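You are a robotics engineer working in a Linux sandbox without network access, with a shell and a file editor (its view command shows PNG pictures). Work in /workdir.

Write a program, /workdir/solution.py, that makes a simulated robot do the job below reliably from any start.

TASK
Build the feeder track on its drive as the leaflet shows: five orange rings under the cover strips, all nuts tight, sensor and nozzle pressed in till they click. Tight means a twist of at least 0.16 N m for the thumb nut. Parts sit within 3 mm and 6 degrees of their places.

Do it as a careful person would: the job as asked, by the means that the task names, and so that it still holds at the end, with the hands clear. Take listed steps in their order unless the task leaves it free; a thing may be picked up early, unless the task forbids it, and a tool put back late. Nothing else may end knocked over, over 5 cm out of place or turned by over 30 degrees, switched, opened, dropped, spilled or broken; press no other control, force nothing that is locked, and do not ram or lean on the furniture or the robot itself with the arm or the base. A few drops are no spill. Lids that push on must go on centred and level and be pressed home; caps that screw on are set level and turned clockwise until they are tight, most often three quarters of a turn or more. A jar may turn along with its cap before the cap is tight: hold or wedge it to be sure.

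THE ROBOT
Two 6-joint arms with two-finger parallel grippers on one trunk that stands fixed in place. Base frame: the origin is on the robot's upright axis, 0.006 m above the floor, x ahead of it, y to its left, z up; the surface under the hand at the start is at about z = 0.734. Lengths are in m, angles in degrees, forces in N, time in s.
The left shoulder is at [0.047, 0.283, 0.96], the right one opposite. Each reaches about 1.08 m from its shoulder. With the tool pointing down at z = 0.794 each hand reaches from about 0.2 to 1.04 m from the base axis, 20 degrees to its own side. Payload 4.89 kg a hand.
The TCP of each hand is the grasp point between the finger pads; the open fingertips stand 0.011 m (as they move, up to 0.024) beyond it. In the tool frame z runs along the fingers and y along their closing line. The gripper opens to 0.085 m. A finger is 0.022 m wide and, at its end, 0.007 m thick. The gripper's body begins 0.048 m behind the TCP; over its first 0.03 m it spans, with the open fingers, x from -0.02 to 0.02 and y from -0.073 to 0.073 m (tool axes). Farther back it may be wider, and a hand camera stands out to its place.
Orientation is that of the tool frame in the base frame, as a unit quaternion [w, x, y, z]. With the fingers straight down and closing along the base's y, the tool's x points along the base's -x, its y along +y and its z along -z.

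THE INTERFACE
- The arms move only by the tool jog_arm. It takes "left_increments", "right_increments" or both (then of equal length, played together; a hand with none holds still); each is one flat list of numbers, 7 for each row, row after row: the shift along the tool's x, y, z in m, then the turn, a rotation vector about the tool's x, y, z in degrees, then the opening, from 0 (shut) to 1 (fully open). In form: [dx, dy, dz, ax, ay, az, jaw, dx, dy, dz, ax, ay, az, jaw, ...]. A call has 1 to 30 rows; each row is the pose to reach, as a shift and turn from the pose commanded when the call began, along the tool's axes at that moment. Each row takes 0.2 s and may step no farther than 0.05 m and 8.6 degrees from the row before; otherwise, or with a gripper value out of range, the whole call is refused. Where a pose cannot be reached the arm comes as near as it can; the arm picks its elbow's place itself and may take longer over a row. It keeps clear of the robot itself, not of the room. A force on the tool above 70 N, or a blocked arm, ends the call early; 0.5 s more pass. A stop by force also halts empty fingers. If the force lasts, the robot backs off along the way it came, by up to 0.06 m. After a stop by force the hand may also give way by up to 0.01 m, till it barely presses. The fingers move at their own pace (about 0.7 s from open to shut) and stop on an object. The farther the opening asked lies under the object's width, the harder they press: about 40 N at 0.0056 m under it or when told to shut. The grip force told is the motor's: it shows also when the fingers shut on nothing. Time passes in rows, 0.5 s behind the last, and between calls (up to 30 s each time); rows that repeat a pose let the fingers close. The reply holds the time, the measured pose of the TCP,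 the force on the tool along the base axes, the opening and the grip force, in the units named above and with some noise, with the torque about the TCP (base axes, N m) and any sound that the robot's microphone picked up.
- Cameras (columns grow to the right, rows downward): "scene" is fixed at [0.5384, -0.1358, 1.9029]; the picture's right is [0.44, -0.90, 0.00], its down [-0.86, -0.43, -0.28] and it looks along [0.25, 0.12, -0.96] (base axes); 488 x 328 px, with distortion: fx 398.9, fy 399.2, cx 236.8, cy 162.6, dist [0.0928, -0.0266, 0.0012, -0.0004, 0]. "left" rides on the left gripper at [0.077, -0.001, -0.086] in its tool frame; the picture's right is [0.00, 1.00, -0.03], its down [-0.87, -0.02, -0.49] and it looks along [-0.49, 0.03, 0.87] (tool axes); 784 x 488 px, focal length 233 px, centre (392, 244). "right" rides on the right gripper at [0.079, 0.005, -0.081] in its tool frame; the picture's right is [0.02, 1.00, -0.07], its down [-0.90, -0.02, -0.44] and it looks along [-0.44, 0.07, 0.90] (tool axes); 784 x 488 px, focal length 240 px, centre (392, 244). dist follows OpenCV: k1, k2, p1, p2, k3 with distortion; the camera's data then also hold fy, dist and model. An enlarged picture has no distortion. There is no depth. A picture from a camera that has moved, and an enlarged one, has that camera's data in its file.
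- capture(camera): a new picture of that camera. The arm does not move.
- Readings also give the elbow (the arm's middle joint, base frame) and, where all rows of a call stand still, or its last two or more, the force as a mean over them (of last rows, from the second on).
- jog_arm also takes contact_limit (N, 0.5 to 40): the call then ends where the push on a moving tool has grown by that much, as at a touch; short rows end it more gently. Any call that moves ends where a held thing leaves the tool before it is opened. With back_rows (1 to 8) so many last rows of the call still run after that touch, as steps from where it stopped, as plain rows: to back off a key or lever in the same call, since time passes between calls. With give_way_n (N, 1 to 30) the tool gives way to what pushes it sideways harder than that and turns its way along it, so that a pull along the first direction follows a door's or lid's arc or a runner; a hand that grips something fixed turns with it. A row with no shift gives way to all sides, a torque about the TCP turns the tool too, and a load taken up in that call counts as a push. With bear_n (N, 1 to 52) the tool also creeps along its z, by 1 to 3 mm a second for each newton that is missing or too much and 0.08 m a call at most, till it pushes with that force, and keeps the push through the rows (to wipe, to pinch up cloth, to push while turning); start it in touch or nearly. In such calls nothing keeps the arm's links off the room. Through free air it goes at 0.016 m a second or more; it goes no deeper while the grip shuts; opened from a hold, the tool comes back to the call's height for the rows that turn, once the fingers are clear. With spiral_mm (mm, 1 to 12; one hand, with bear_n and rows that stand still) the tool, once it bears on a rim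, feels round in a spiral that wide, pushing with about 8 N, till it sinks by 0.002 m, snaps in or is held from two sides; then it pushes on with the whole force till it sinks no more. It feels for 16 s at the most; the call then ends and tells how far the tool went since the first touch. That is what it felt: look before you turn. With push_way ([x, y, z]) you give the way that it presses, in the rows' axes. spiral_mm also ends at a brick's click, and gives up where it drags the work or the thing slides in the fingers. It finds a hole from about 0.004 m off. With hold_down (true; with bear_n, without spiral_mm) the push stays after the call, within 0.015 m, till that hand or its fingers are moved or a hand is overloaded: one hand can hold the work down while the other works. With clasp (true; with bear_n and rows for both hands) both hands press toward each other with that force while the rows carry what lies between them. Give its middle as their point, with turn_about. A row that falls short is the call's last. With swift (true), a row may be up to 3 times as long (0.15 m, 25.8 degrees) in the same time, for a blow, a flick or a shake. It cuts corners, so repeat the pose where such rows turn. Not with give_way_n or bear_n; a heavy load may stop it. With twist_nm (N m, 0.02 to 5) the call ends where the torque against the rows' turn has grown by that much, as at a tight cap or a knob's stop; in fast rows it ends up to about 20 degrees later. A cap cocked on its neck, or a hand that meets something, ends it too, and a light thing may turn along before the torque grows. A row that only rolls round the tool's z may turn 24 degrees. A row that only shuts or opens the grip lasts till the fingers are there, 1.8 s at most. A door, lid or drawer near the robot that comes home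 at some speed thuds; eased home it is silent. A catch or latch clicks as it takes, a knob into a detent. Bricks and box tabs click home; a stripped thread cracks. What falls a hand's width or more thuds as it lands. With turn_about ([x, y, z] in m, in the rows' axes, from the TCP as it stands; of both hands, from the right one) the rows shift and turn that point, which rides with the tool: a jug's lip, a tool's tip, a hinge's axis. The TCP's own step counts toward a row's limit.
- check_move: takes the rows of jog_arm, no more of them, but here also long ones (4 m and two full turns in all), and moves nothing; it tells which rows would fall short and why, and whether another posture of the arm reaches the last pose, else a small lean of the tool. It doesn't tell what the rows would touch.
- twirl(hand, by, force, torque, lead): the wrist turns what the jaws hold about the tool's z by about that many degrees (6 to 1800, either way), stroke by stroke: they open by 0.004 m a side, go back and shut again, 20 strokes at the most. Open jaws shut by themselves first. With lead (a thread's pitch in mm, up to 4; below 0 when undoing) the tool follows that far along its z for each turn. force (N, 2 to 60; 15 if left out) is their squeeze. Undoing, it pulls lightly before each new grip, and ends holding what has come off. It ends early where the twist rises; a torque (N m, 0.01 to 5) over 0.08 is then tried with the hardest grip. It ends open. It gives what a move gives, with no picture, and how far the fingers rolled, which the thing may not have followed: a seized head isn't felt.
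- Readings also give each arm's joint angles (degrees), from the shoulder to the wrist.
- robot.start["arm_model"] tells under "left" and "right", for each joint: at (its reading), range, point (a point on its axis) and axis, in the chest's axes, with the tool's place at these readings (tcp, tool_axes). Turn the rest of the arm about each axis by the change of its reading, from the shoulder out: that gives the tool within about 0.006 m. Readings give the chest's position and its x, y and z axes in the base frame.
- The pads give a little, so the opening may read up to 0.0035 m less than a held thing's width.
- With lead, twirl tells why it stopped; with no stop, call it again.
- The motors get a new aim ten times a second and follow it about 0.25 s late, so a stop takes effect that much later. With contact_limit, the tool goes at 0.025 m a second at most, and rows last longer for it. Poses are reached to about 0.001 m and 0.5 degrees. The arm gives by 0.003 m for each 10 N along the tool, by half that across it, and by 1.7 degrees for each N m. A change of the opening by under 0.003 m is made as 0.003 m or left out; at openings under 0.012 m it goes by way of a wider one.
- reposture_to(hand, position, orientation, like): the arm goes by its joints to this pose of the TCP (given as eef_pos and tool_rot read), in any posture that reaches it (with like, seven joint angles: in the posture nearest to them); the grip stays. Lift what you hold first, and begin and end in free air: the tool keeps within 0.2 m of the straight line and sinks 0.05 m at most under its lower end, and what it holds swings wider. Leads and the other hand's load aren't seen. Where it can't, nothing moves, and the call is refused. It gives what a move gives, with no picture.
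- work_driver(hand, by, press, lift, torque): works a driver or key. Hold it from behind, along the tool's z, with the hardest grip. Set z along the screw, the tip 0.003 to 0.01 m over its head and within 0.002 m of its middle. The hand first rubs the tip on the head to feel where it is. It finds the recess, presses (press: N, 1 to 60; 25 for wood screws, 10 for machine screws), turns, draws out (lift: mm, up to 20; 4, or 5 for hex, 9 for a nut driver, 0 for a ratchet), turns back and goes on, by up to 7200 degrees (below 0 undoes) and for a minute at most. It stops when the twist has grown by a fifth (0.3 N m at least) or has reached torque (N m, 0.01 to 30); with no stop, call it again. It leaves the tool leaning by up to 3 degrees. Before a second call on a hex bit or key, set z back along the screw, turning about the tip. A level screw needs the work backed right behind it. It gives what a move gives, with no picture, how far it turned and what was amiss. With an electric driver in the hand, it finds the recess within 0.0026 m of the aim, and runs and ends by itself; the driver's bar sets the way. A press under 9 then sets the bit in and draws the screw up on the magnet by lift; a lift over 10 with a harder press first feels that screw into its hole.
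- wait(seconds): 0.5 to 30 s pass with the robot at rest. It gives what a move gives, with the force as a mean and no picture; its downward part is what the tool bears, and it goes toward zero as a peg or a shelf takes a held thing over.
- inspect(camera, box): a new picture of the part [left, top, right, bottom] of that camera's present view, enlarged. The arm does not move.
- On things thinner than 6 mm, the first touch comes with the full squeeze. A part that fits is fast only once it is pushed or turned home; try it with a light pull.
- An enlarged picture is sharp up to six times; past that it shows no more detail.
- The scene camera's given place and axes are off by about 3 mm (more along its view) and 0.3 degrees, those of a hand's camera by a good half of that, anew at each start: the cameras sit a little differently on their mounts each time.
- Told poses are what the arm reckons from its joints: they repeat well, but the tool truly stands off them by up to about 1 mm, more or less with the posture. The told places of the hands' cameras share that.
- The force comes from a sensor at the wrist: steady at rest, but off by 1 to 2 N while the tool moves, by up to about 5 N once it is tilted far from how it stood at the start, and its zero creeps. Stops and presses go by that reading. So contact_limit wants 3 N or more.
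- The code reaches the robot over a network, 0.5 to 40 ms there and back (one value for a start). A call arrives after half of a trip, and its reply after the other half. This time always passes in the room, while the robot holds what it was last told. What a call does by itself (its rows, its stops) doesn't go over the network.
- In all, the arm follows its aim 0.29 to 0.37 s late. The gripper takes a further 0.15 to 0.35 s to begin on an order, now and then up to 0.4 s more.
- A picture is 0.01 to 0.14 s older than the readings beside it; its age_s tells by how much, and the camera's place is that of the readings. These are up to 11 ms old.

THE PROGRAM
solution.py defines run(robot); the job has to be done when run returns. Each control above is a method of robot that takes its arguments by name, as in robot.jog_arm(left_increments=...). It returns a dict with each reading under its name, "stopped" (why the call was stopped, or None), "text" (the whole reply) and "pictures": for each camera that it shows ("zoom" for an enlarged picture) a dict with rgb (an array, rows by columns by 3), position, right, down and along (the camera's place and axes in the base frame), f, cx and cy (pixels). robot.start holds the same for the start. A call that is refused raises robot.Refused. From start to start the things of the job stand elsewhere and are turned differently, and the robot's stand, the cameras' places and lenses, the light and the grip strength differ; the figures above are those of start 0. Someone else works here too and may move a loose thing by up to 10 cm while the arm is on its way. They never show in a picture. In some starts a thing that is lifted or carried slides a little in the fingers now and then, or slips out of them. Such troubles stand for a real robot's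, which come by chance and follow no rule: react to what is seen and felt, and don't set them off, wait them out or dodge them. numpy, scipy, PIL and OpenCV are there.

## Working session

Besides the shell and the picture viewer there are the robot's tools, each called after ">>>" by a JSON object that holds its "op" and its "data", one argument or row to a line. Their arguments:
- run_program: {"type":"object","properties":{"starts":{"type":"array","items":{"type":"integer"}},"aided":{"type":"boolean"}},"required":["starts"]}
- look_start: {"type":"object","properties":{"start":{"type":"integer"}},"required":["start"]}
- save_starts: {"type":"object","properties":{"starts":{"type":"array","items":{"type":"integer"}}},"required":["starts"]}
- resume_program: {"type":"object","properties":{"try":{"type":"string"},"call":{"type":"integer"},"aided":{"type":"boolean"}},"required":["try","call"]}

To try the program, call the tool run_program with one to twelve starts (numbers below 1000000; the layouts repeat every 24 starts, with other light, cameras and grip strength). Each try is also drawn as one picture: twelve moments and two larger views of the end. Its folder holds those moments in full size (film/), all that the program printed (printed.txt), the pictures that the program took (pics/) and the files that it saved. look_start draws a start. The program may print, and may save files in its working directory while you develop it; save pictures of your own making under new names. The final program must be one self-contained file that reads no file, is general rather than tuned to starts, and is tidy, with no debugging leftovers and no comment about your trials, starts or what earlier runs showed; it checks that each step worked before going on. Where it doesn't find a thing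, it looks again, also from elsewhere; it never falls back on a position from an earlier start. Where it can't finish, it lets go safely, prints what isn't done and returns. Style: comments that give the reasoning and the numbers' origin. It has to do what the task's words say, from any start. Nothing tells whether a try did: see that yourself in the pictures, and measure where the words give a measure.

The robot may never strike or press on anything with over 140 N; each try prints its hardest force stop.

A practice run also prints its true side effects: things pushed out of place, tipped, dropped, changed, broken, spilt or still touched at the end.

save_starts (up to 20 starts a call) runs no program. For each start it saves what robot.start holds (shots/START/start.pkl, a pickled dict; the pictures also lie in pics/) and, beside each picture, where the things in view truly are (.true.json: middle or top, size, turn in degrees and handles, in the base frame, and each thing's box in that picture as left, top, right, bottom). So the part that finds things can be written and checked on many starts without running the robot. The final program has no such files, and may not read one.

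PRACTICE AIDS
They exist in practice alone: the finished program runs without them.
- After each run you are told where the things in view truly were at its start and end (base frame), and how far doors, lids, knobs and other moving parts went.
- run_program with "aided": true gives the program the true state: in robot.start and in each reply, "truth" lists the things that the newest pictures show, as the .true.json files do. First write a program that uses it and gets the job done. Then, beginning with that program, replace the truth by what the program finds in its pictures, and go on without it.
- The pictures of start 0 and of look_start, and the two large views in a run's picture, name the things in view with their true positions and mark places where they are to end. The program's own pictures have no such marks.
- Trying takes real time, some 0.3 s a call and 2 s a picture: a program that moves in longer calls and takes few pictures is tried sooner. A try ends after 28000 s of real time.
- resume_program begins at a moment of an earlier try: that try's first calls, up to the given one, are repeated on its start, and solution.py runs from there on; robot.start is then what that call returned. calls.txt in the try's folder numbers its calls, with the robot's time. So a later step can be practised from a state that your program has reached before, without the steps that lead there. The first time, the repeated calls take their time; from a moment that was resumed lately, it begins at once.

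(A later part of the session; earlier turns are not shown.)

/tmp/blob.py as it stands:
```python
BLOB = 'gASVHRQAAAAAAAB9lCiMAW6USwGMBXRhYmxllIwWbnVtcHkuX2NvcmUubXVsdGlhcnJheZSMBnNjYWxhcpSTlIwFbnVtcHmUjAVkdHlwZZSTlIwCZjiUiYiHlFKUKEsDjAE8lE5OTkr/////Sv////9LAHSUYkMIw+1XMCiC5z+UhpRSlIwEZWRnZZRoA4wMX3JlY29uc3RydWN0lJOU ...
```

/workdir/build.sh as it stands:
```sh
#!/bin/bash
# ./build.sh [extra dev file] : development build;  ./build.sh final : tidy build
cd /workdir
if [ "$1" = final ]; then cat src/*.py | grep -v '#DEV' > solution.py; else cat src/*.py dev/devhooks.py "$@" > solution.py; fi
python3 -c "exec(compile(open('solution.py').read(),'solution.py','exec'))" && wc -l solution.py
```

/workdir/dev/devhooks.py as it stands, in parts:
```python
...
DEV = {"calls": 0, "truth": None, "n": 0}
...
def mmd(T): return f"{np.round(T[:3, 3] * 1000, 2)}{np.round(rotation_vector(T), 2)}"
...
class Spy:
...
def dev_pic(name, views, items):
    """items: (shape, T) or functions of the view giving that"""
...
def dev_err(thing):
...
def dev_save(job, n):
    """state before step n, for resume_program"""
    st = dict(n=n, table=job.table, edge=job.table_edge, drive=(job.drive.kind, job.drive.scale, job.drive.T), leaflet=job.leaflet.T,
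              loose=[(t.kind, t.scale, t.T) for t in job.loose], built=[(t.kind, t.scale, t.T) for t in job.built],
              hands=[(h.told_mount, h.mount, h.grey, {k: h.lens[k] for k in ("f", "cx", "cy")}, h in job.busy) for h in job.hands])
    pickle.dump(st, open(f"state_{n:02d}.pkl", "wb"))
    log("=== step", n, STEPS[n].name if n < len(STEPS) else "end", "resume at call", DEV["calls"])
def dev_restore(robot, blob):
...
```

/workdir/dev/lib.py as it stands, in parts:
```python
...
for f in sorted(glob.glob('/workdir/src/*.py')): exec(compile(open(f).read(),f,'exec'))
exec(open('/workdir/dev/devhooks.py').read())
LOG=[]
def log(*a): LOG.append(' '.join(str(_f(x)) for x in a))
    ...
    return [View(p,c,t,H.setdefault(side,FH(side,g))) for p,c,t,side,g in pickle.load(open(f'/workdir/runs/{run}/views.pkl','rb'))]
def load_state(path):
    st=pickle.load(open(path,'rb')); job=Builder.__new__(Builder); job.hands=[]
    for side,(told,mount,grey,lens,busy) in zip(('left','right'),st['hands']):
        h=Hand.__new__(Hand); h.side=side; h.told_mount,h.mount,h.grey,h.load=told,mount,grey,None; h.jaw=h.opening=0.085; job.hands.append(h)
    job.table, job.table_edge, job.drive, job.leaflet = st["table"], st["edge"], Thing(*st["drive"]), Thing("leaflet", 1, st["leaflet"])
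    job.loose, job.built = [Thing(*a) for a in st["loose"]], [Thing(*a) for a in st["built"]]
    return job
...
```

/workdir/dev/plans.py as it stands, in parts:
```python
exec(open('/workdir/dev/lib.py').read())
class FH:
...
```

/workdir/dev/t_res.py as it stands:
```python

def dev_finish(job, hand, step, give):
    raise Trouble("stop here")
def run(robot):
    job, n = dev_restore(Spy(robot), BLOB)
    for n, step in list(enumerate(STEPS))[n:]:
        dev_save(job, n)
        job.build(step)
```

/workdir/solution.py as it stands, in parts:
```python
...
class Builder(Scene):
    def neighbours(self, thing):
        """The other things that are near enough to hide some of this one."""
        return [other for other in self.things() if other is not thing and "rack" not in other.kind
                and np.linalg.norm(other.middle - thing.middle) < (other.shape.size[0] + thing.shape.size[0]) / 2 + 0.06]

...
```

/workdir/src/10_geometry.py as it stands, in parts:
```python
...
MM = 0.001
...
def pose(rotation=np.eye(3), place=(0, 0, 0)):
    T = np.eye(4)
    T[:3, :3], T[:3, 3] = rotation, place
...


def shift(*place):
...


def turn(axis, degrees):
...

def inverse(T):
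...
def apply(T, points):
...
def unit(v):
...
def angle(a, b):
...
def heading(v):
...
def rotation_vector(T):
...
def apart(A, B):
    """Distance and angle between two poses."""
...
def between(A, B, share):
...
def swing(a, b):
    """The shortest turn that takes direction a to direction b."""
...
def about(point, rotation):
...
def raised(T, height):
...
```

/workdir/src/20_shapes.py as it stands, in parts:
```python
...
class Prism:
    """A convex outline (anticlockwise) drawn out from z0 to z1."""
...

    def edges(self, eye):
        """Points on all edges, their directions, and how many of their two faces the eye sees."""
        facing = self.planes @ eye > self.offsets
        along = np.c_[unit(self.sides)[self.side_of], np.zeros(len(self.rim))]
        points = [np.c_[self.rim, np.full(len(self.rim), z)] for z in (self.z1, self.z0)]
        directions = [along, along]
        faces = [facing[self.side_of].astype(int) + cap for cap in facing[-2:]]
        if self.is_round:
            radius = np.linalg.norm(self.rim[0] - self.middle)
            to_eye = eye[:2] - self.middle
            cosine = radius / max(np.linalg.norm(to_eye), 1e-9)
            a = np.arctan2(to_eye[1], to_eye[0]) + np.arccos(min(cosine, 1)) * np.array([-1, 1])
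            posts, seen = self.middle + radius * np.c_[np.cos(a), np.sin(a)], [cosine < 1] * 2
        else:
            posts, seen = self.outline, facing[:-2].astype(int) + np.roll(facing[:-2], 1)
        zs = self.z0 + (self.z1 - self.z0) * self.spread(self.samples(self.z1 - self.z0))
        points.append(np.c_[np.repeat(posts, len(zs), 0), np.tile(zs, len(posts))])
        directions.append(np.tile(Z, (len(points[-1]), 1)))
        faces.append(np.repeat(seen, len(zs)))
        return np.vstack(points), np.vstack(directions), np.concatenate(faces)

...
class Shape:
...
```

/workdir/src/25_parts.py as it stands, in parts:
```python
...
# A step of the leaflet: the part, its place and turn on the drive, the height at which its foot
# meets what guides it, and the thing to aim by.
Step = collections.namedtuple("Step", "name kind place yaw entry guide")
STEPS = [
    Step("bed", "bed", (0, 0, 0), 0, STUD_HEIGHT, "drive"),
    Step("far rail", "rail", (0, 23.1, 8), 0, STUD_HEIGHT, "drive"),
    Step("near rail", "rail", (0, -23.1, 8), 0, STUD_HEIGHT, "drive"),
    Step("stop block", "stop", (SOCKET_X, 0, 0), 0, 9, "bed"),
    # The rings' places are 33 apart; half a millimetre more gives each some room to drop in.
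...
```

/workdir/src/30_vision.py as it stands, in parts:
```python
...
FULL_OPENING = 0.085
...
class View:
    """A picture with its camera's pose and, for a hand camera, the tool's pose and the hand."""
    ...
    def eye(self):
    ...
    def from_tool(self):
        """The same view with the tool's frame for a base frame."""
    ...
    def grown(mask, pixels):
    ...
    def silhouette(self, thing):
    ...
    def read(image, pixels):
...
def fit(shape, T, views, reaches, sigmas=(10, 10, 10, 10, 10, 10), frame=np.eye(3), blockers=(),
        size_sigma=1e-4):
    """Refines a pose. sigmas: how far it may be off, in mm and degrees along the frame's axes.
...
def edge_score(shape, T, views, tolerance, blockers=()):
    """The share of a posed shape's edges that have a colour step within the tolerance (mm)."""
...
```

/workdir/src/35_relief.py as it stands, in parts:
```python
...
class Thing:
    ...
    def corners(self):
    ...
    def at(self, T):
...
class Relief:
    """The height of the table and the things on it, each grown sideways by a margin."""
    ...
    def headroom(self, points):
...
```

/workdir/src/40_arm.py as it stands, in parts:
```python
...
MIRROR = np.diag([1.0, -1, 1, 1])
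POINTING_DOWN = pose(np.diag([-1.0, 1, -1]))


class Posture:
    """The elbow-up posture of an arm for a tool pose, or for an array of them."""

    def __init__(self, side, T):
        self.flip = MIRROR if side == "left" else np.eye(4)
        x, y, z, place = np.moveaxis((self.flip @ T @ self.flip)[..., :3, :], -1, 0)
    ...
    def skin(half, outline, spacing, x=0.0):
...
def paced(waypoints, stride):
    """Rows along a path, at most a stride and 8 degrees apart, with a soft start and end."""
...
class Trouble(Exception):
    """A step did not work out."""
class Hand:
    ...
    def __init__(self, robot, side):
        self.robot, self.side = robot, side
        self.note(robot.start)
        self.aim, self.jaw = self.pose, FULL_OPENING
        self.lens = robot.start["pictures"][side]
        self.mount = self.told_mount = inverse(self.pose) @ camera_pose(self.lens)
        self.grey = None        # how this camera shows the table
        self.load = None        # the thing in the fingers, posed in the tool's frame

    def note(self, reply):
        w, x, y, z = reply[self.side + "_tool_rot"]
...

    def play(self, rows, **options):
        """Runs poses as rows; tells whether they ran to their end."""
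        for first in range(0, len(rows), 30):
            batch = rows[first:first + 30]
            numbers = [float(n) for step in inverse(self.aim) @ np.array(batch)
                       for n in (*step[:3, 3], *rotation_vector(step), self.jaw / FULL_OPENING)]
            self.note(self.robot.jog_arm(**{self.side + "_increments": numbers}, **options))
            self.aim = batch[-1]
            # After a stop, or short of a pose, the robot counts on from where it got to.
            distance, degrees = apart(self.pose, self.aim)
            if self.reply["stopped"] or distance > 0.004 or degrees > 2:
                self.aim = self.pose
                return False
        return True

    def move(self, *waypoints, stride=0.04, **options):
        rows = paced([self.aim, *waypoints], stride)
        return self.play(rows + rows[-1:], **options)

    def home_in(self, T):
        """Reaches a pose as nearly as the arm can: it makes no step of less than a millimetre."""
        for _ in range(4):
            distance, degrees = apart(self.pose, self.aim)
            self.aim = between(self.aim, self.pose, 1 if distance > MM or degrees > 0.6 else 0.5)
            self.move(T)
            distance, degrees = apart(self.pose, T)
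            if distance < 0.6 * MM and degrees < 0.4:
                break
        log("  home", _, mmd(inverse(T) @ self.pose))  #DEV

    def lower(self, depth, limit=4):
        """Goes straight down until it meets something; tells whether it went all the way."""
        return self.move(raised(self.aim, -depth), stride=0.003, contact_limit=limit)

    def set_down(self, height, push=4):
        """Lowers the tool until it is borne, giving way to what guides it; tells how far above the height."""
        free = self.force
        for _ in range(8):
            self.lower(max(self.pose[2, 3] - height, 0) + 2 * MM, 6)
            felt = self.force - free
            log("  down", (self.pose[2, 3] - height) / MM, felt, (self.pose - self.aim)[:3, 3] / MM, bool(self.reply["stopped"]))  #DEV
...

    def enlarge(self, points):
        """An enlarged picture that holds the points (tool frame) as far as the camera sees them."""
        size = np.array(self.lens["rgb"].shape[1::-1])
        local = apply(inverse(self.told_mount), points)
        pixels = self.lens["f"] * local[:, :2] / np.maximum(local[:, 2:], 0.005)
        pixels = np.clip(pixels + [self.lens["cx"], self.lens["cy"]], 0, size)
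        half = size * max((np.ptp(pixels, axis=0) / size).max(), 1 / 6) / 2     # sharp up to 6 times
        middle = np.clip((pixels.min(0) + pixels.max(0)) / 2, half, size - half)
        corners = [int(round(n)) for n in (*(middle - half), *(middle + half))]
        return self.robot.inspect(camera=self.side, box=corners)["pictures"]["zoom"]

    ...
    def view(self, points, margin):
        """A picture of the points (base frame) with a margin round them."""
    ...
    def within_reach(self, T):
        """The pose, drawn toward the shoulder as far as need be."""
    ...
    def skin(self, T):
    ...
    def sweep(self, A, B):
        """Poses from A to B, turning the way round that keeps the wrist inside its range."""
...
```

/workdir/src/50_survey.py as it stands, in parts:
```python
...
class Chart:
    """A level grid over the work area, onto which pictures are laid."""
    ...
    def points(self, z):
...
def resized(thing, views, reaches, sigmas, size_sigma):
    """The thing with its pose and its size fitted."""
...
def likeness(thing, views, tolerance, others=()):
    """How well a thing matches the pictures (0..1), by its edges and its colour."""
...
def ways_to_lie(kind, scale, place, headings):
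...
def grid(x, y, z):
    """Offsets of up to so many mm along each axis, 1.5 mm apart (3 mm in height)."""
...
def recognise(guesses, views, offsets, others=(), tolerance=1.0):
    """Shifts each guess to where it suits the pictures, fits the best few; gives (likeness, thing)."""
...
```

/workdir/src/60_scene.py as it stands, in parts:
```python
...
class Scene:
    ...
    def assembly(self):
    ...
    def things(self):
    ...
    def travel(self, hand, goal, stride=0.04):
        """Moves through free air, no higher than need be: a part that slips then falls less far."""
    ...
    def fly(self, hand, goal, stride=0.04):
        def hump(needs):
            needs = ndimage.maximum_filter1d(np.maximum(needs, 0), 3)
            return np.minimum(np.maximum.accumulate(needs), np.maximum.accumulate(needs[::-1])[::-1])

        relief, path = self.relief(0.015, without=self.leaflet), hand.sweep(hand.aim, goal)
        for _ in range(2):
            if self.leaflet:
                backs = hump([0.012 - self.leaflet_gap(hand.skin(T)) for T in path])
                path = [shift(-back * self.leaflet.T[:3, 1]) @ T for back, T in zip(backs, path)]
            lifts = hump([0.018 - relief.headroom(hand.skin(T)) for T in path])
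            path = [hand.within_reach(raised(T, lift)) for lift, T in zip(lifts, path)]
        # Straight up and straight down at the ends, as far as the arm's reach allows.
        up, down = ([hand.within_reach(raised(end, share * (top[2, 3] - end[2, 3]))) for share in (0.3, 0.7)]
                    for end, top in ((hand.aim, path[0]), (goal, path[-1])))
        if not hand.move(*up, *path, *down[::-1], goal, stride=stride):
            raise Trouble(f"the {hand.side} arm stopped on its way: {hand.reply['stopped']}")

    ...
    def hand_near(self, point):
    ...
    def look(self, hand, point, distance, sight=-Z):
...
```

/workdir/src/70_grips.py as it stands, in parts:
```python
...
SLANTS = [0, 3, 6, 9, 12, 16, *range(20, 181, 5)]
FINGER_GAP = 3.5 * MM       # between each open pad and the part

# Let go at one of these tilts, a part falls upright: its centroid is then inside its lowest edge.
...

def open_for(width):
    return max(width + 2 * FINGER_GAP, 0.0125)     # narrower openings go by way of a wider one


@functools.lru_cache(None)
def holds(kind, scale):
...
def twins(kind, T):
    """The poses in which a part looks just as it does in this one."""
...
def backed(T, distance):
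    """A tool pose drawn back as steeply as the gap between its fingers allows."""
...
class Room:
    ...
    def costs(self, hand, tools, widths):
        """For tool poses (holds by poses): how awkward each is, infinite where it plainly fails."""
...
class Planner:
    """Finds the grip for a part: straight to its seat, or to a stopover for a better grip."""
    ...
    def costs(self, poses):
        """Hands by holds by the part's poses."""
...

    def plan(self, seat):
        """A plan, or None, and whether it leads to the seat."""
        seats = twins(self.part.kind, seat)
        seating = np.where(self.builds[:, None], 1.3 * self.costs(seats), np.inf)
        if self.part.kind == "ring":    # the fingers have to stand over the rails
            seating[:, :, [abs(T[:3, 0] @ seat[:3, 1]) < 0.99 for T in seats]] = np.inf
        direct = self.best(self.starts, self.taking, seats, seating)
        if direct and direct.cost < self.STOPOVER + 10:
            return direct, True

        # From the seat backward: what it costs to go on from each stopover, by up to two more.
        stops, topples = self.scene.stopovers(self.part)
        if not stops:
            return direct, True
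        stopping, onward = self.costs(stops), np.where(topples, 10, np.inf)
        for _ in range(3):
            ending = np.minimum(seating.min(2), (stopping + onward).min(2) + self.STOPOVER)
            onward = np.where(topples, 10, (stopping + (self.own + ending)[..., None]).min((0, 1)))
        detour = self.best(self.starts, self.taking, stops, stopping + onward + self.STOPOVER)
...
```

```bash
cd /workdir && python3 - <<'E'
s=open('src/40_arm.py').read()
a=s.index("    def play("); b=s.index("    def enlarge(")
s=s[:a]+'''    def play(self, rows, **options):
        """Runs poses as rows; tells whether they ran to their end."""
        for first in range(0, len(rows), 30):
            batch, held = rows[first:first + 30], self.opening
            numbers = [float(n) for step in inverse(self.aim) @ np.array(batch)
                       for n in (*step[:3, 3], *rotation_vector(step), self.jaw / FULL_OPENING)]
            self.note(self.robot.jog_arm(**{self.side + "_increments": numbers}, **options))
            # After a stop or a press, the robot counts on from about where it got to.
            self.aim = self.pose if self.reply["stopped"] or "bear_n" in options else batch[-1]
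            if self.load and self.opening < 0.4 * held:
                self.dropped, self.load = self.load.at(self.pose @ self.load.T), None
                raise Trouble("a part slipped out of the fingers")
            if self.reply["stopped"]:
                return False
        return True

    def move(self, *waypoints, stride=0.04, **options):
        rows = paced([self.aim, *waypoints], stride)
        return self.play(rows + rows[-1:], **options)

    def take_bearings(self):
        """In free air the reading tells what the robot counts from, but for half a least step."""
        distance, degrees = apart(self.pose, self.aim)
        self.aim = between(self.aim, self.pose, 1 if distance > MM or degrees > 0.6 else 0.5)

    def home_in(self, T):
        """Reaches a pose as nearly as the arm can: it makes no step of less than a millimetre."""
        for _ in range(4):
            self.take_bearings()
            self.move(T, stride=0.01)
            distance, degrees = apart(self.pose, T)
            if distance < 0.7 * MM and degrees < 0.4:
                break

    def approach(self, T, limit=4):
        """Goes to a pose until it meets something for good; tells how far short of it."""
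        for _ in range(4):
            before = self.pose
            if self.move(T, stride=0.004, contact_limit=limit) or apart(before, self.pose)[0] < MM:
                break
        return apart(self.pose, T)[0]

    def set_down(self, height, push=3.5):
        """Lowers the tool until it is borne, giving way to what guides it; tells how far above the height."""
        free = self.force
        for _ in range(8):
            depth = max(self.pose[2, 3] - height, 0) + 2.5 * MM
            self.move(raised(self.aim, -depth), stride=0.003, contact_limit=6)
            felt = self.force - free
            log("  down", (self.pose[2, 3] - height) / MM, felt, bool(self.reply["stopped"]))  #DEV
            if np.hypot(*felt[:2]) > 2:
                self.move(shift(GIVE * felt * [0.6, 0.6, felt[2] > 2 * push]) @ self.aim)
            elif felt[2] > push or self.pose[2, 3] < height - 6 * MM:
                break
        above = self.pose[2, 3] - height
        self.move(raised(self.aim, GIVE * max(self.force[2] - free[2] - 1, 0)))
        return above

    def grip(self, opening):
        self.jaw = float(np.clip(opening, 0, FULL_OPENING))
        self.play([self.aim] * 2)

    def let_go(self):
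        """Opens a little and draws back; gives what it held."""
        part, self.load = self.load and self.load.at(self.pose @ self.load.T), None
        if self.jaw < self.opening - MM:
            self.grip(open_for(self.opening))
        self.move(self.within_reach(backed(self.aim, 0.03)), stride=0.01)
        return part

'''+s[b:]
s=s.replace('''        self.load = None        # the thing in the fingers, posed in the tool's frame
''','''        self.load = None        # the thing in the fingers, posed in the tool's frame
        self.dropped = None     # the thing that left them, where it did
''')
s=s.replace('''POINTING_DOWN = pose(np.diag([-1.0, 1, -1]))
''','''POINTING_DOWN = pose(np.diag([-1.0, 1, -1]))
GIVE = 0.4 * MM             # how far arm and pads yield to a newton along the tool
FINGER_GAP = 3.5 * MM       # between each open pad and a part


def open_for(width):
    return max(width + 2 * FINGER_GAP, 0.0125)     # narrower openings go by way of a wider one
''')
open('src/40_arm.py','w').write(s)

s=open('src/70_grips.py').read()
s=s.replace('''FINGER_GAP = 3.5 * MM       # between each open pad and the part
''','')
s=s.replace('''def open_for(width):
    return max(width + 2 * FINGER_GAP, 0.0125)     # narrower openings go by way of a wider one


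''','')
s=s.replace('''    def plan(self, seat):
        """A plan, or None, and whether it leads to the seat."""
        seats = twins(self.part.kind, seat)
        seating = np.where(self.builds[:, None], 1.3 * self.costs(seats), np.inf)
''','''    def plan(self, seat, lift):
        """A plan, or None, and whether it leads to the seat, which is entered from so far above."""
        seats = twins(self.part.kind, seat)
        seating = self.costs(seats) + 0.3 * self.costs([raised(T, lift) for T in seats])
        seating[:, ~self.builds] = np.inf
''')
open('src/70_grips.py','w').write(s)

s=open('src/60_scene.py').read()
s=s.replace('''        relief, path = self.relief(0.015, without=self.leaflet), hand.sweep(hand.aim, goal)
''','''        hand.take_bearings()
        # A part that nobody has seen yet, or that has been moved, may stand 30 mm high.
        relief, path = Relief(self.table + 0.02, self.things(), 0.015), hand.sweep(hand.aim, goal)
''')
s=s.replace('''        if not hand.move(*up, *path, *down[::-1], goal, stride=stride):
''','''        if not hand.move(*up, *path, *down[::-1], goal, stride=stride) or apart(hand.pose, goal)[0] > 0.01:
''')
open('src/60_scene.py','w').write(s)

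s=open('src/20_shapes.py').read()
s=s.replace('''    def edges(self, eye):
        """Points on all edges''','''    def moved(self, T):
        return Prism(self.outline @ T[:2, :2].T + T[:2, 3], self.z0 + T[2, 3], self.z1 + T[2, 3], self.is_round)

    def edges(self, eye):
        """Points on all edges''')
open('src/20_shapes.py','w').write(s)

s=open('dev/devhooks.py').read()
s=s.replace("st = dict(n=n,","st = dict(n=n, cluttered=np.packbits(job.cluttered[1]),")
s=s.replace('''    job.loose, job.built = [Thing(*a) for a in st["loose"]]''','''    job.failures = []; ch = Chart([]); sh = ch.cells.shape[:2]
    job.cluttered = ch, (np.unpackbits(st["cluttered"])[:sh[0] * sh[1]].reshape(sh) > 0 if "cluttered" in st else (apply(inverse(job.table_edge), ch.points(0))[..., 1] < 0.02) | (abs(ch.cells[..., 1]) > 0.5))
    for h in job.hands: h.dropped = None
    job.loose, job.built = [Thing(*a) for a in st["loose"]]''')
open('dev/devhooks.py','w').write(s)
s=open('dev/lib.py').read()
a=s.index("def load_state"); b=s.index("KN=")
s=s[:a]+'''def load_state(path):
    import base64
    class R: start=pickle.load(open('/workdir/shots/0/start.pkl','rb'))
    return dev_restore(R,base64.b64encode(open(path,'rb').read()))[0]
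'''+s[b:]
open('dev/lib.py','w').write(s)
E
cat > src/80_builder.py <<'E'


# ----------------------------------------------------------------------------------------------
# Handling parts: looking at them closely, taking them, setting them down
# ----------------------------------------------------------------------------------------------

CLOSE_REACHES = (2, 1.5, 1, 0.7, 0.5, 0.4)
PRESENT = 0.5       # a close picture of a part scores 0.7 and more; of its empty place, near nothing


def levelled(thing):
    """The pose without such tilts as make less than a millimetre across the thing."""
    up = thing.T[2, :3] * (abs(thing.T[2, :3]) * thing.shape.size > 0.9 * MM)
    return about(thing.middle, swing(thing.T[:3, :3] @ unit(up), Z)) @ thing.T


class Handler(Scene):
    def neighbours(self, thing):
        """The other things that are near enough to hide some of this one."""
        return [other for other in self.things() if other is not thing and "rack" not in other.kind
                and np.linalg.norm(other.middle - thing.middle) < (other.shape.size[0] + thing.shape.size[0]) / 2 + 0.06]

    def examine(self, part):
        """Measures a part from two sides; gives the views."""
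        hand, views, others = self.hand_near(part.middle), [], self.neighbours(part)
        outward = Posture(hand.side, shift(part.middle) @ POINTING_DOWN).outward
        aside = unit(np.cross(Z, part.T[:3, 0] if part.shape.is_long else outward))
        for side in (-1, 1):
            self.look(hand, part.middle, 0.2 if part.shape.is_long else 0.16, 0.5 * side * aside + 0.25 * outward - Z)
            views.append(hand.view(part.corners, 0.012))
        foot = [*apply(part.T, part.shape.centroid)[:2], part.corners[:, 2].min()]
        headings = heading(part.T[:3, 0]) + np.arange(0, 360, 180 if part.shape.is_long else 15)
        guesses = [part, *ways_to_lie(part.kind, self.scale, foot, np.round(headings))]
        score, found = recognise(guesses, views, grid(5, 5, 9), others, 0.5)
        log("examine", part.kind, score, mmd(inverse(part.T) @ found.T), dev_err(found))  #DEV
        dev_pic("exam", views, [(found.shape, found.T)])  #DEV
        if score < PRESENT:
            self.loose.remove(part)
            self.look_for(part.kind, part.middle)
            raise Trouble("the part is not where it was")
        part.T = levelled(found)
        return views

    def take(self, part, plan, views):
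        hand, in_part, others = plan.hand, inverse(part.T) @ plan.take, self.neighbours(part)
        hand.jaw = open_for(plan.width)
        self.travel(hand, hand.within_reach(backed(plan.take, 0.032)))
        views = [view for view in views if view.hand is hand] + [hand.view(part.corners, 0.012)]
        part.T = fit(part.shape, part.T, views, CLOSE_REACHES, (2, 2, 0.5, 0.01, 0.01, 3), blockers=others)
        log("hover", likeness(part, views[-1:], 0.5, others), dev_err(part), "tilt", angle(part.T[:3, 2], Z))  #DEV
        dev_pic("hover", views[-1:], [(part.shape, part.T)])  #DEV
        if likeness(part, views[-1:], 0.5, others) < 0.8 * PRESENT:
            raise Trouble("the part has been moved")
        take = part.T @ in_part
        hand.home_in(hand.within_reach(backed(take, 0.022)))
        short = hand.approach(take)
        if short < 2 * MM:
            hand.grip(0)
        log("gripped", short, hand.opening, plan.width, hand.force, mmd(inverse(take) @ hand.pose))  #DEV
        if short > 2 * MM or abs(hand.opening - plan.width) > 2 * MM:
            self.failures.append(take)
            raise Trouble("the fingers did not get hold of the part")
        # The pads centre the part between them; along their faces it stays where it was.
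        hand.load = part.at(shift(apply(inverse(hand.pose), take[:3, 3]) * [1, 0, 1]) @ inverse(in_part))
        hand.move(hand.within_reach(raised(hand.aim, 0.02)), stride=0.01)

    def measure_load(self, hand):
        """Finds how the part sits in the fingers: it may have slid along the pads or turned on them."""
        load = hand.load
        views = [hand.view(load.at(hand.pose @ load.T).corners, 0.008).from_tool()]
        found = load.at(fit(load.shape, load.T, views, CLOSE_REACHES, (0.7, 0.3, 0.5, 1, 2, 1)))
        score = likeness(found, views, 0.5)
        log("load", score, np.round((found.middle - load.middle) * 1000, 2), rotation_vector(found.T @ inverse(load.T)), dev_err(found.at(hand.pose @ found.T)))  #DEV
        dev_pic("load", views, [(found.shape, found.T)])  #DEV
        if score < PRESENT:
            raise Trouble("the part sits askew in the fingers")
        hand.load = found

    def put_down(self, hand, goal):
        """Sets the load on the table in this pose."""
        tool = goal @ inverse(hand.load.T)
        self.travel(hand, hand.within_reach(raised(tool, 0.035)))
        hand.take_bearings()
        short = hand.approach(tool)
        log("put down", short, mmd(goal))  #DEV
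        if short > 8 * MM:
            self.failures.append(tool)
            raise Trouble("something lies where the part was to be set down")
        self.loose.append(hand.let_go())


# ----------------------------------------------------------------------------------------------
# Building
# ----------------------------------------------------------------------------------------------

class Builder(Handler):
    def measure_drive(self):
        hand, views = self.hand_near(self.drive.middle), []
        for x, y in ((-0.5, 0.7), (-0.5, -0.2), (0.5, -0.2), (0.5, 0.7)):
            self.look(hand, self.drive.T[:3, 3], 0.2, self.drive.T[:3, :3] @ [x, y, -1])
            views.append(hand.view(self.drive.corners, 0.005))
        self.drive = resized(self.drive, views, (3,) + CLOSE_REACHES, (3, 3, 4, 0.01, 0.01, 1), 2)
        self.table = self.drive.corners[:, 2].min()
        self.loose = [thing if "rack" in thing.kind else Thing(thing.kind, self.scale, thing.T) for thing in self.loose]
        dev_pic("drive", views[:2], [(self.drive.shape, self.drive.T)])  #DEV
        log("drive", self.scale, mmd(self.drive.T), self.table)  #DEV

    def track_shape(self):
        """The drive with all that has been built on it."""
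        shapes = [(self.drive.shape, np.eye(4))] + [(part.shape, part.T) for part in self.built]
        return Shape([solid.moved(T) for shape, T in shapes for solid in shape.solids],
                     [hole.moved(T) for shape, T in shapes for hole in shape.holes])

    def sight_seat(self, step, hand, goal, hover):
        """Looks at the seat from both sides, in the very posture that is to reach it: that takes
        the arm's own errors out. Gives the change to the drive's pose."""
        aside = unit(hover[:3, 1] * [1, 1, 0]) * (hand.opening / 2 + 0.024)
        seat = apply(goal, hand.load.shape.corners * ([0.55, 1, 1] if hand.load.shape.is_long else 1))
        entry = np.c_[seat[:, :2], np.full(len(seat), self.drive.T[2, 3] + step.entry * MM)]
        views = []
        for side in sorted((-1, 1), key=lambda side: side * aside @ (hover - hand.pose)[:3, 3]):
            self.travel(hand, self.clear_of_track(hand, shift(side * aside) @ hover))
            views.append(hand.view(np.vstack([seat, entry]), 0.008))
            views[-1].hidden |= View.grown(views[-1].silhouette(hand.load.at(hand.pose @ hand.load.T)), 10)
        track = self.track_shape()
        T = fit(track, self.drive.T, views, CLOSE_REACHES, (1, 1, 0.6, 0.01, 0.01, 0.2))
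        log("track", edge_score(track, T, views, 0.5), mmd(inverse(self.drive.T) @ T))  #DEV
        dev_pic("guide", views, [(track, T)])  #DEV
        change = T @ inverse(self.drive.T)
        for block in [part.at(T @ part.T) for part in self.built if part.kind == step.guide]:
            found = fit(block.shape, block.T, views, CLOSE_REACHES, (1, 1, 0.3, 0.01, 0.01, 3))
            log("block", edge_score(block.shape, found, views, 0.5), mmd(inverse(block.T) @ found))  #DEV
            change = shift((found - block.T)[:3, 3]) @ change
        return change

    def clear_of_track(self, hand, T):
        relief = self.relief(0.012)
        for _ in range(2):
            T = hand.within_reach(raised(T, max(0.009 - relief.headroom(hand.skin(T)), 0)))
        return T

    def mount(self, step, hand, goal, lift):
        hover = self.clear_of_track(hand, raised(goal @ inverse(hand.load.T), lift + 0.009))
        change = self.sight_seat(step, hand, goal, hover)
        self.travel(hand, hover)
        self.measure_load(hand)
        goal = change @ goal
        tool = goal @ inverse(hand.load.T)
        hand.home_in(hand.within_reach(raised(tool, hover[2, 3] - tool[2, 3] - 0.006)))
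        if step.kind == "ring":
            above = hand.approach(tool)
        else:
            hand.approach(raised(tool, lift + MM))
            above = hand.set_down(tool[2, 3])
        log("lowered", above, np.round(self.drive.T[:3, :3].T @ (hand.pose - tool)[:3, 3] * 1000, 2), hand.force, hand.moment)  #DEV
        if step.kind in ("nut", "nozzle", "sensor"):
            dev_finish(self, hand, step, goal)
        elif above > 2 * MM:
            raise Trouble("the part does not go down into its seat")
        part = hand.let_go().at(goal)
        others = [thing.at(change @ thing.T) for thing in self.assembly()]
        views = [hand.view(part.corners, 0.008)]
        part.T = fit(part.shape, part.T, views, CLOSE_REACHES, (2, 2, 0.2, 0.01, 0.01, 3), blockers=others)
        log("seated", likeness(part, views, 0.5, others), mmd(inverse(goal) @ part.T), dev_err(part))  #DEV
        dev_pic("seated", views, [(part.shape, part.T)])  #DEV

    def build(self, step):
        k = self.scale * MM
        place = shift(k * np.array(step.place)) @ turn(Z, step.yaw)
        seat, lift = self.drive.T @ place, k * (step.entry - step.place[2])
        if step.kind == "ring":     # no finger fits between the rails: it is let go as it enters them
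            seat, lift = raised(seat, lift - 0.8 * MM), 0
        for _ in range(3):
            part = min((t for t in self.loose if t.kind == step.kind), key=lambda t: np.linalg.norm(t.middle - seat[:3, 3]))
            views = self.examine(part)
            plan, is_direct = Planner(self, part).plan(seat, lift + 2 * MM)
            if not plan:
                raise Trouble("no plan")
            log("plan", plan.hand.side, is_direct, plan.cost, angle(plan.take[:3, 2], -Z), angle((plan.goal @ inverse(part.T) @ plan.take)[:3, 2], -Z))  #DEV
            self.take(part, plan, views)
            if is_direct:
                self.mount(step, plan.hand, plan.goal, lift)
                self.built.append(Thing(step.kind, self.scale, place))
                return
            self.put_down(plan.hand, plan.goal)
E
python3 - <<'E'
s=open('/workdir/src/25_parts.py').read()
s=s.replace(', "drive")',')').replace(', "bed")',')').replace('"name kind place yaw entry guide")','"name kind place yaw entry guide", defaults=[None])')
s=s.replace("# meets what guides it, and the thing to aim by.","# meets what guides it, and the block that it goes into, if any.")
open('/workdir/src/25_parts.py','w').write(s)
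E
tail -n 17 src/25_parts.py | cut -c1-100; dev/mk.sh runs/014_start1/state_04.pkl dev/t_res.py; sed -n '176,180p' runs/014_start1/calls.txt
```

```text
# A step of the leaflet: the part, its place and turn on the drive, the height at which its foot
# meets what guides it, and the block that it goes into, if any.
Step = collections.namedtuple("Step", "name kind place yaw entry guide", defaults=[None])
STEPS = [
    Step("bed", "bed", (0, 0, 0), 0, STUD_HEIGHT),
    Step("far rail", "rail", (0, 23.1, 8), 0, STUD_HEIGHT),
    Step("near rail", "rail", (0, -23.1, 8), 0, STUD_HEIGHT),
    Step("stop block", "stop", (SOCKET_X, 0, 0), 0, 9),
    # The rings' places are 33 apart; half a millimetre more gives each some room to drop in.
    *(Step(f"ring {n + 1}", "ring", (33.5 * (2 - n), 0, 8), 0, 17) for n in range(5)),
    Step("air block", "air", (-SOCKET_X, 0, 0), 0, 9),
    Step("far cover strip", "strip", (0, 21.1, 17), 0, STUD_HEIGHT),
    Step("near cover strip", "strip", (0, -21.1, 17), 180, STUD_HEIGHT),
    *(Step(f"thumb nut {n + 1}", "nut", (x, y, 20), 0, STUD_HEIGHT) for n, (x, y) in enumerate(STUDS
    Step("nozzle", "nozzle", (-SOCKET_X, 0, 16), 0, 30, "air"),
    Step("sensor", "sensor", (SOCKET_X, 0, 16), 0, 30, "stop"),
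]
1764 solution.py
176 364.6 s jog_arm
177 366.3 s jog_arm
178 368.1 s jog_arm
179 372.8 s jog_arm
180 372.8 s inspect
```

```bash
cd /workdir && cat > dev/mk.sh <<'E'
#!/bin/bash
# dev/mk.sh state.pkl file.py call : development build with an embedded state
cd /workdir
echo "BLOB = '$(base64 -w0 $1)'; DEV['calls'] = ${3:-0}" > /tmp/blob.py
./build.sh /tmp/blob.py $2 dev/guard.py
E
cat > dev/guard.py <<'E'

_run = run
def run(robot):
    try: _run(robot)
    except Exception:
        import traceback; log(traceback.format_exc()); print("CRASH")
E
dev/mk.sh runs/014_start1/state_04.pkl dev/t_res.py 178
```

```text
1770 solution.py
```

>>> {"op": "resume_program", "data": {
  "try": "014_start1",
  "call": 178,
  "aided": true
}}

```text
start 1: the program ran to its end; ended at 409 s after 27 calls; force stops 0; side effects: none; picture: runs/015_start1/film.png
truly, at the start (base frame, m): track bed middle [0.888, 0.224, 0.753], turned -106.0 degrees; guide rail middle [0.815, 0.231, 0.754], turned -103.0 degrees; cover strip middle [0.68, 0.066, 0.743], turned -163.0 degrees; guide rail middle [0.744, 0.223, 0.754], turned -77.0 degrees; cover strip middle [0.6, 0.273, 0.745], turned -120.0 degrees; stop block middle [0.709, -0.266, 0.749], turned 140.0 degrees; air block middle [0.821, -0.383, 0.749], turned 35.0 degrees; trial ring middle [0.785, -0.245, 0.752], turned 88.0 degrees; trial ring middle [0.784, -0.293, 0.752], turned 71.0 degrees; trial ring middle [0.777, -0.344, 0.752], turned -92.0 degrees; trial ring middle [0.771, -0.39, 0.752], turned 78.0 degrees; trial ring middle [0.766, -0.436, 0.752], turned -78.0 degrees; queue sensor middle [0.946, -0.061, 0.742], turned -48.0 degrees; blast nozzle middle [0.67, -0.211, 0.742], turned 96.0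 degrees; thumb nut middle [0.916, -0.153, 0.742], turned -147.0 degrees; thumb nut middle [0.966, -0.335, 0.742], turned 32.0 degrees
truly, at the end (base frame, m): track bed middle [0.807, -0.037, 0.814], turned 87.0 degrees; guide rail middle [0.829, -0.038, 0.822], turned 87.0 degrees; cover strip middle [0.68, 0.066, 0.743], turned -163.0 degrees; guide rail middle [0.785, -0.036, 0.822], turned 87.0 degrees; cover strip middle [0.6, 0.273, 0.745], turned -120.0 degrees; stop block middle [0.802, -0.128, 0.824], turned -93.0 degrees; air block middle [0.821, -0.383, 0.749], turned 35.0 degrees; trial ring middle [0.803, -0.102, 0.821], turned 87.0 degrees; trial ring middle [0.784, -0.293, 0.752], turned 71.0 degrees; trial ring middle [0.777, -0.344, 0.752], turned -92.0 degrees; trial ring middle [0.771, -0.39, 0.752], turned 78.0 degrees; trial ring middle [0.766, -0.436, 0.752], turned -78.0 degrees; queue sensor middle [0.946, -0.061, 0.742], turned -48.0 degrees; blast nozzle middle [0.67, -0.211, 0.742], turned 96.0 degrees; thumb nut middle [0.916, -0.153, 0.742], turned -147.0 degrees; thumb nut middle [0.966, -0.335, 0.742], turned 32.0 degrees
CRASH
```

```bash
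cd /workdir && cat runs/015_start1/log.txt | cut -c1-130 | sed 's/^\[[0-9]* [0-9]*s\] //'
```

```text
=== step 4 ring 1 resume at call 178
examine ring 0.9028 [ 0.35  0.4  -0.56][-1.32  0.29 -0.38] err [-0.5 -0.1  0.6] tilt 0
plan right True 2.6005 0.0 0.0019
hover 0.8582 err [-0.6 -0.1  0.8] tilt 0 tilt 0.0001
gripped 0.0006 0.0304 0.0309 [-0.1 -0.1  0.1] [ 0.25  0.53 -0.1 ][ 0.    0.16 -0.02]
track 0.7862 [ 0.12  0.   -0.05][-0.    0.   -0.28]
load 0.7974 [ 0.23 -0.    0.14] [ 0.0563 -0.1144  0.    ] err [0.4 0.5 0.7] tilt 0
lowered 0.0006 [-0.13 -0.1   0.61] [ 0.  -0.3  0.4] [ 0.07 -0.02 -0.01]
seated 0.3988 [ 0.16 -0.59 -0.  ][ 0.  0. -0.] err [ 0.  -0.5  8. ] tilt 0
=== step 5 ring 2 resume at call 201
examine ring 0.1437 [ 4.37  4.73 -5.76][ 0.09 -0.87  0.64] (far)
Traceback (most recent call last):
  File "solution.py", line 1768, in run
    try: _run(robot)
         ~~~~^^^^^^^
  File "solution.py", line 1764, in run
    job.build(step)
    ~~~~~~~~~^^^^^^
  File "solution.py", line 1670, in build
    views = self.examine(part)
  File "solution.py", line 1534, in examine
    self.look_for(part.kind, part.middle)
    ^^^^^^^^^^^^^
AttributeError: 'Builder' object has no attribute 'look_for'
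```

```bash
cd /workdir && python3 - <<'E'
s=open('src/80_builder.py').read()
s=s.replace('''        hand.move(hand.within_reach(raised(hand.aim, 0.02)), stride=0.01)
''','''        self.loose.remove(part)
        hand.move(hand.within_reach(raised(hand.aim, 0.02)), stride=0.01)
''')
s=s.replace('''        part = hand.let_go().at(goal)
''','''        goal[2, 3] = (change @ self.drive.T)[2, 3] + step.place[2] * self.scale * MM
        part = hand.let_go().at(goal)
''')
open('src/80_builder.py','w').write(s)
E
dev/mk.sh runs/014_start1/state_04.pkl dev/t_res.py 178
```

```text
1772 solution.py
```

>>> {"op": "resume_program", "data": {
  "try": "014_start1",
  "call": 178,
  "aided": true
}}

```text
start 1: the program ran to its end; ended at 701 s after 209 calls; force stops 0; side effects: tk nut is still touched; picture: runs/016_start1/film.png
truly, at the start (base frame, m): track bed middle [0.888, 0.224, 0.753], turned -106.0 degrees; guide rail middle [0.815, 0.231, 0.754], turned -103.0 degrees; cover strip middle [0.68, 0.066, 0.743], turned -163.0 degrees; guide rail middle [0.744, 0.223, 0.754], turned -77.0 degrees; cover strip middle [0.6, 0.273, 0.745], turned -120.0 degrees; stop block middle [0.709, -0.266, 0.749], turned 140.0 degrees; air block middle [0.821, -0.383, 0.749], turned 35.0 degrees; trial ring middle [0.785, -0.245, 0.752], turned 88.0 degrees; trial ring middle [0.784, -0.293, 0.752], turned 71.0 degrees; trial ring middle [0.777, -0.344, 0.752], turned -92.0 degrees; trial ring middle [0.771, -0.39, 0.752], turned 78.0 degrees; trial ring middle [0.766, -0.436, 0.752], turned -78.0 degrees; queue sensor middle [0.946, -0.061, 0.742], turned -48.0 degrees; blast nozzle middle [0.67, -0.211, 0.742], turned 96.0 degrees; thumb nut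 middle [0.916, -0.153, 0.742], turned -147.0 degrees; thumb nut middle [0.966, -0.335, 0.742], turned 32.0 degrees
truly, at the end (base frame, m): track bed middle [0.807, -0.037, 0.814], turned 87.0 degrees; guide rail middle [0.829, -0.038, 0.822], turned 87.0 degrees; cover strip middle [0.827, -0.038, 0.835], turned 87.0 degrees; guide rail middle [0.784, -0.036, 0.822], turned 87.0 degrees; cover strip middle [0.787, -0.036, 0.835], turned -93.0 degrees; stop block middle [0.802, -0.128, 0.824], turned -93.0 degrees; air block middle [0.812, 0.054, 0.824], turned 87.0 degrees; trial ring middle [0.803, -0.101, 0.821], turned 88.0 degrees; trial ring middle [0.805, -0.069, 0.821], turned 68.0 degrees; trial ring middle [0.807, -0.036, 0.821], turned -92.0 degrees; trial ring middle [0.808, -0.004, 0.821], turned 77.0 degrees; trial ring middle [0.811, 0.028, 0.821], turned -84.0 degrees; queue sensor middle [0.946, -0.061, 0.742], turned -48.0 degrees; blast nozzle middle [0.67, -0.211, 0.742], turned 96.0 degrees; thumb nut middle [0.827, -0.086, 0.842], turned 121.0 degrees; thumb nut middle [0.966, -0.335, 0.742], turned 32.0 degrees
CRASH
```

```bash
cd /workdir && cat runs/016_start1/log.txt | grep -v "gripped\|hover" | sed 's/^\[[0-9]* [0-9]*s\] //' | cut -c1-100 | tail -n +8
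```

```text
=== step 5 ring 2 resume at call 199
examine ring 0.9031 [0.49 0.55 0.92][ 1.05 -0.19 -0.13] err [-0.2 -0.1  0.6] tilt 0
plan right True 2.6005 0.0 0.0019
track 0.6598 [-0.41 -0.11  0.27][-0.    0.   -0.05]
load 0.7987 [0.16 0.   0.12] [-0.1015  0.0408  0.0001] err [-0.4  0.   1. ] tilt 0
lowered 0.0007 [-0.41 -0.03 -0.51] [0.4 0.4 0.2] [-0.03  0.04 -0.01]
seated 0.8864 [-0.18  0.45  0.06][ 0. -0.  0.] err [-0.3  0.5  0.5] tilt 0
=== step 6 ring 3 resume at call 220
examine ring 0.9066 [0.49 0.72 0.44][-1.01  0.57  0.18] err [ 0.2 -0.1  0.4] tilt 0
plan right True 0.0005 0.0 0.0019
track 0.8506 [-1.   -0.03  0.22][ 0.    0.   -0.13]
load 0.7956 [ 0.22 -0.01  0.12] [ 0.0197 -0.1186  0.    ] err [-0.1  0.7  0.2] tilt 0
lowered 0.0005 [-0.53 -0.11  0.07] [-0.1 -0.1 -0.4] [ 0.04  0.   -0.02]
seated 0.8839 [-0.41  0.37  0.05][ 0.  0. -0.] err [-0.6  0.4  0.5] tilt 0
=== step 7 ring 4 resume at call 243
examine ring 0.8723 [0.53 0.53 0.16][-0.34  0.08 -0.11] err [-0.5  0.3  0.5] tilt 0
plan right True 2.6005 0.0 0.0019
track 0.6941 [-0.51 -0.04  0.7 ][-0.    0.   -0.17]
load 0.7865 [-0.03  0.02  0.05] [ 0.1152  0.2757 -0.0004] err [-0.7 -0.3  0.7] tilt 0
lowered 0.0002 [ 0.06 -0.    0.22] [ 0.4 -0.1  0. ] [0.05 0.06 0.  ]
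seated 0.8727 [-0.67  0.03 -0.  ][-0.  0. -0.] err [-0.  -0.1  0.9] tilt 0
=== step 8 ring 5 resume at call 264
examine ring 0.911 [0.72 0.93 0.66][-1.41  0.57  0.07] err [-0.5  0.4  0.3] tilt 0
plan right True 2.6005 0.0 0.0019
track 0.711 [-0.38  0.21  0.73][-0.    0.    0.02]
load 0.7973 [-0.07  0.01 -0.08] [ 0.1034 -0.2526  0.0003] err [ 0.1  0.6 -0.1] tilt 0
lowered 0.0003 [-0.16  0.28 -0.14] [0.4 0.1 0.3] [-0.01  0.05 -0.01]
seated 0.8862 [ 0.14  0.1  -0.01][-0.  0. -0.] err [-0.3  0.1  0.9] tilt 0
=== step 9 air block resume at call 285
examine air 0.9172 [0.79 0.2  0.36][-0.23 -0.22 -0.24] err [-0.4  0.2  0. ] tilt 0
plan right True 3.3515 0.0 0.0019
track 0.8897 [-0.48  0.15  0.63][-0.   -0.    0.07]
load 0.8113 [-0.37  0.02  0.24] [0.0309 0.3835 0.0528] err [-0.1  1.  -0.1] tilt 0
  down -1.2021 [-0.4  0.2  2.8] False
  down -1.2021 [-0.8  0.   8.2] False
lowered -0.0012 [-0.24 -0.27 -1.2 ] [0.4 0.  2.9] [0.   0.04 0.01]
seated 0.8427 [-1.02  0.34 -0.01][ 0.  -0.   0.1] err [-0.5 -0.7  1.4] tilt 0
=== step 10 far cover strip resume at call 310
examine strip 0.8928 [ 0.83 -0.    0.6 ][-0.05  0.47  0.08] err [-0.3  0.6  0. ] tilt 0
plan right True 0.0005 0.0 0.0019
track 0.8529 [-0.46 -0.4   0.45][-0.    0.   -0.08]
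load 0.8213 [-0.11  0.04 -0.15] [-0.0534  0.3413  0.094 ] err [-0.5  0.2  0.6] tilt 0
  down -0.2664 [-0.6 -1.4  5.2] False
lowered -0.0003 [-0.18  0.35 -0.27] [-0.2 -1.3  3.4] [0.26 0.05 0.01]
seated 0.8281 [0.33 0.25 0.03][-0.   -0.    0.19] err [ 0.  -0.1  0.6] tilt 0
=== step 11 near cover strip resume at call 335
examine strip 0.8993 [2.04 0.23 0.19][-2.79 -0.66 -0.07] err [0.5 0.3 0.5] tilt 8
plan left True 2.0869 8.1345 0.0019
track 0.8707 [-0.19  0.49  0.62][ 0.   -0.    0.05]
load 0.7282 [-0.05 -0.01 -0.02] [0.001  0.1825 0.1184] err [0.6 0.2 0.3] tilt 0
  down -0.5151 [-0.6  0.   5.2] False
lowered -0.0005 [-0.38  0.3  -0.42] [0.4 0.8 2.3] [-0.04  0.02  0.01]
seated 0.7605 [-0.33 -0.51  0.02][0.   0.   0.12] err [ 0.4 -0.1  0.8] tilt 0
=== step 12 thumb nut 1 resume at call 359
examine nut 0.8434 [ 0.48  0.13 -0.36][ 0.04  0.24 -0.07] err [-0.3 -0.1  1. ] tilt 0
plan right True 0.7719 0.0 0.0019
track 0.772 [-0.17 -0.    0.43][ 0.   -0.   -0.18]
load 0.782 [-0.17  0.03 -0.15] [ 0.074  -1.0534  0.0011] err [-0.6  0.2  0.7] tilt 0
  down 4.7059 [0.5 0.3 0.5] True
  down 4.7059 [0.8 0.4 0.4] True
  down 4.7059 [0.6 0.5 0.3] True
  down 4.7059 [0.9 0.6 0.5] True
  down 4.7059 [0.5 0.7 0.3] True
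  down 4.7059 [0.9 0.9 0.5] True
  down 4.7059 [0.6 1.3 0.6] True
  down 4.7059 [0.7 1.1 0.4] True
lowered 0.0047 [-0.45  0.28  4.71] [-3.1  1.9  1.3] [-0.12  0.01 -0.03]
Traceback (most recent call last):
  File "solution.py", line 1770, in run
    try: _run(robot)
         ~~~~^^^^^^^
  File "solution.py", line 1766, in run
    job.build(step)
    ~~~~~~~~~^^^^^^
  File "solution.py", line 1679, in build
    self.mount(step, plan.hand, plan.goal, lift)
    ~~~~~~~~~~^^^^^^^^^^^^^^^^^^^^^^^^^^^^^^^^^^
  File "solution.py", line 1653, in mount
    dev_finish(self, hand, step, goal)
    ~~~~~~~~~~^^^^^^^^^^^^^^^^^^^^^^^^
  File "solution.py", line 1761, in dev_finish
    raise Trouble("stop here")
<run_path>.Trouble: stop here
```

```bash
cd /workdir && cat > dev/t_nut.py <<'E'

def run(robot):
    job, n = dev_restore(Spy(robot), BLOB); h = job.hands[1]; h.jaw = 0
    T0 = h.pose
    def tell(tag):
        log(tag, mmd(inverse(T0) @ h.pose), h.force, h.moment, h.opening, h.reply["text"].split("]]")[-1][:400].replace("\n", " "))
    def pic(name):
        v = h.view(apply(h.pose, [0, 0, 0.02]), 0.025); dev_pic(name, [v], [])
    log("roll", Posture(h.side, h.pose).roll)
    h.grip(0.028); pic("a")
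    h.play([h.aim @ turn(Z, -20 * k) for k in range(1, 5)]); tell("back")
    for stroke in range(9):
        h.grip(0); tell("shut")
        done = h.play([h.aim @ turn(Z, 12 * k) for k in range(1, 16)], bear_n=3, twist_nm=0.12); tell("turn")
        if not done: break
        h.grip(0.028)
        h.take_bearings()
        A = pose(T0[:3, :3], [*T0[:2, 3], h.pose[2, 3]])
        h.play([A @ turn(Z, 100 - 20 * k) for k in (1, 2, 3, 4, 5, 6, 7, 8, 9, 9)]); tell("back")
    for k in range(4):
        h.play([h.aim @ turn(Z, 1)] * 2); tell("more")
    h.grip(0.028); pic("b")
E
dev/mk.sh runs/016_start1/state_12.pkl dev/t_nut.py 387
```

```text
1786 solution.py
```

>>> {"op": "resume_program", "data": {
  "try": "016_start1",
  "call": 386,
  "aided": true
}}

```text
start 1: the program ran to its end; ended at 740 s after 19 calls; force stops 0; side effects: the hand isn't clear of tk ring; picture: runs/017_start1/film.png
truly, at the start (base frame, m): track bed middle [0.888, 0.224, 0.753], turned -106.0 degrees; guide rail middle [0.815, 0.231, 0.754], turned -103.0 degrees; cover strip middle [0.68, 0.066, 0.743], turned -163.0 degrees; guide rail middle [0.744, 0.223, 0.754], turned -77.0 degrees; cover strip middle [0.6, 0.273, 0.745], turned -120.0 degrees; stop block middle [0.709, -0.266, 0.749], turned 140.0 degrees; air block middle [0.821, -0.383, 0.749], turned 35.0 degrees; trial ring middle [0.785, -0.245, 0.752], turned 88.0 degrees; trial ring middle [0.784, -0.293, 0.752], turned 71.0 degrees; trial ring middle [0.777, -0.344, 0.752], turned -92.0 degrees; trial ring middle [0.771, -0.39, 0.752], turned 78.0 degrees; trial ring middle [0.766, -0.436, 0.752], turned -78.0 degrees; queue sensor middle [0.946, -0.061, 0.742], turned -48.0 degrees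; blast nozzle middle [0.67, -0.211, 0.742], turned 96.0 degrees; thumb nut middle [0.916, -0.153, 0.742], turned -147.0 degrees; thumb nut middle [0.966, -0.335, 0.742], turned 32.0 degrees
truly, at the end (base frame, m): track bed middle [0.807, -0.037, 0.814], turned 87.0 degrees; guide rail middle [0.829, -0.038, 0.822], turned 87.0 degrees; cover strip middle [0.827, -0.038, 0.835], turned 87.0 degrees; guide rail middle [0.784, -0.036, 0.822], turned 87.0 degrees; cover strip middle [0.787, -0.036, 0.835], turned -93.0 degrees; stop block middle [0.802, -0.128, 0.824], turned -93.0 degrees; air block middle [0.812, 0.054, 0.824], turned 87.0 degrees; trial ring middle [0.803, -0.101, 0.821], turned 88.0 degrees; trial ring middle [0.805, -0.069, 0.821], turned 68.0 degrees; trial ring middle [0.807, -0.036, 0.821], turned -92.0 degrees; trial ring middle [0.808, -0.004, 0.821], turned 77.0 degrees; trial ring middle [0.811, 0.028, 0.821], turned -84.0 degrees; queue sensor middle [0.946, -0.061, 0.742], turned -48.0 degrees; blast nozzle middle [0.67, -0.211, 0.742], turned 96.0 degrees; thumb nut middle [0.827, -0.086, 0.84], turned 158.0 degrees; thumb nut middle [0.966, -0.335, 0.742], turned 32.0 degrees
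CRASH
```

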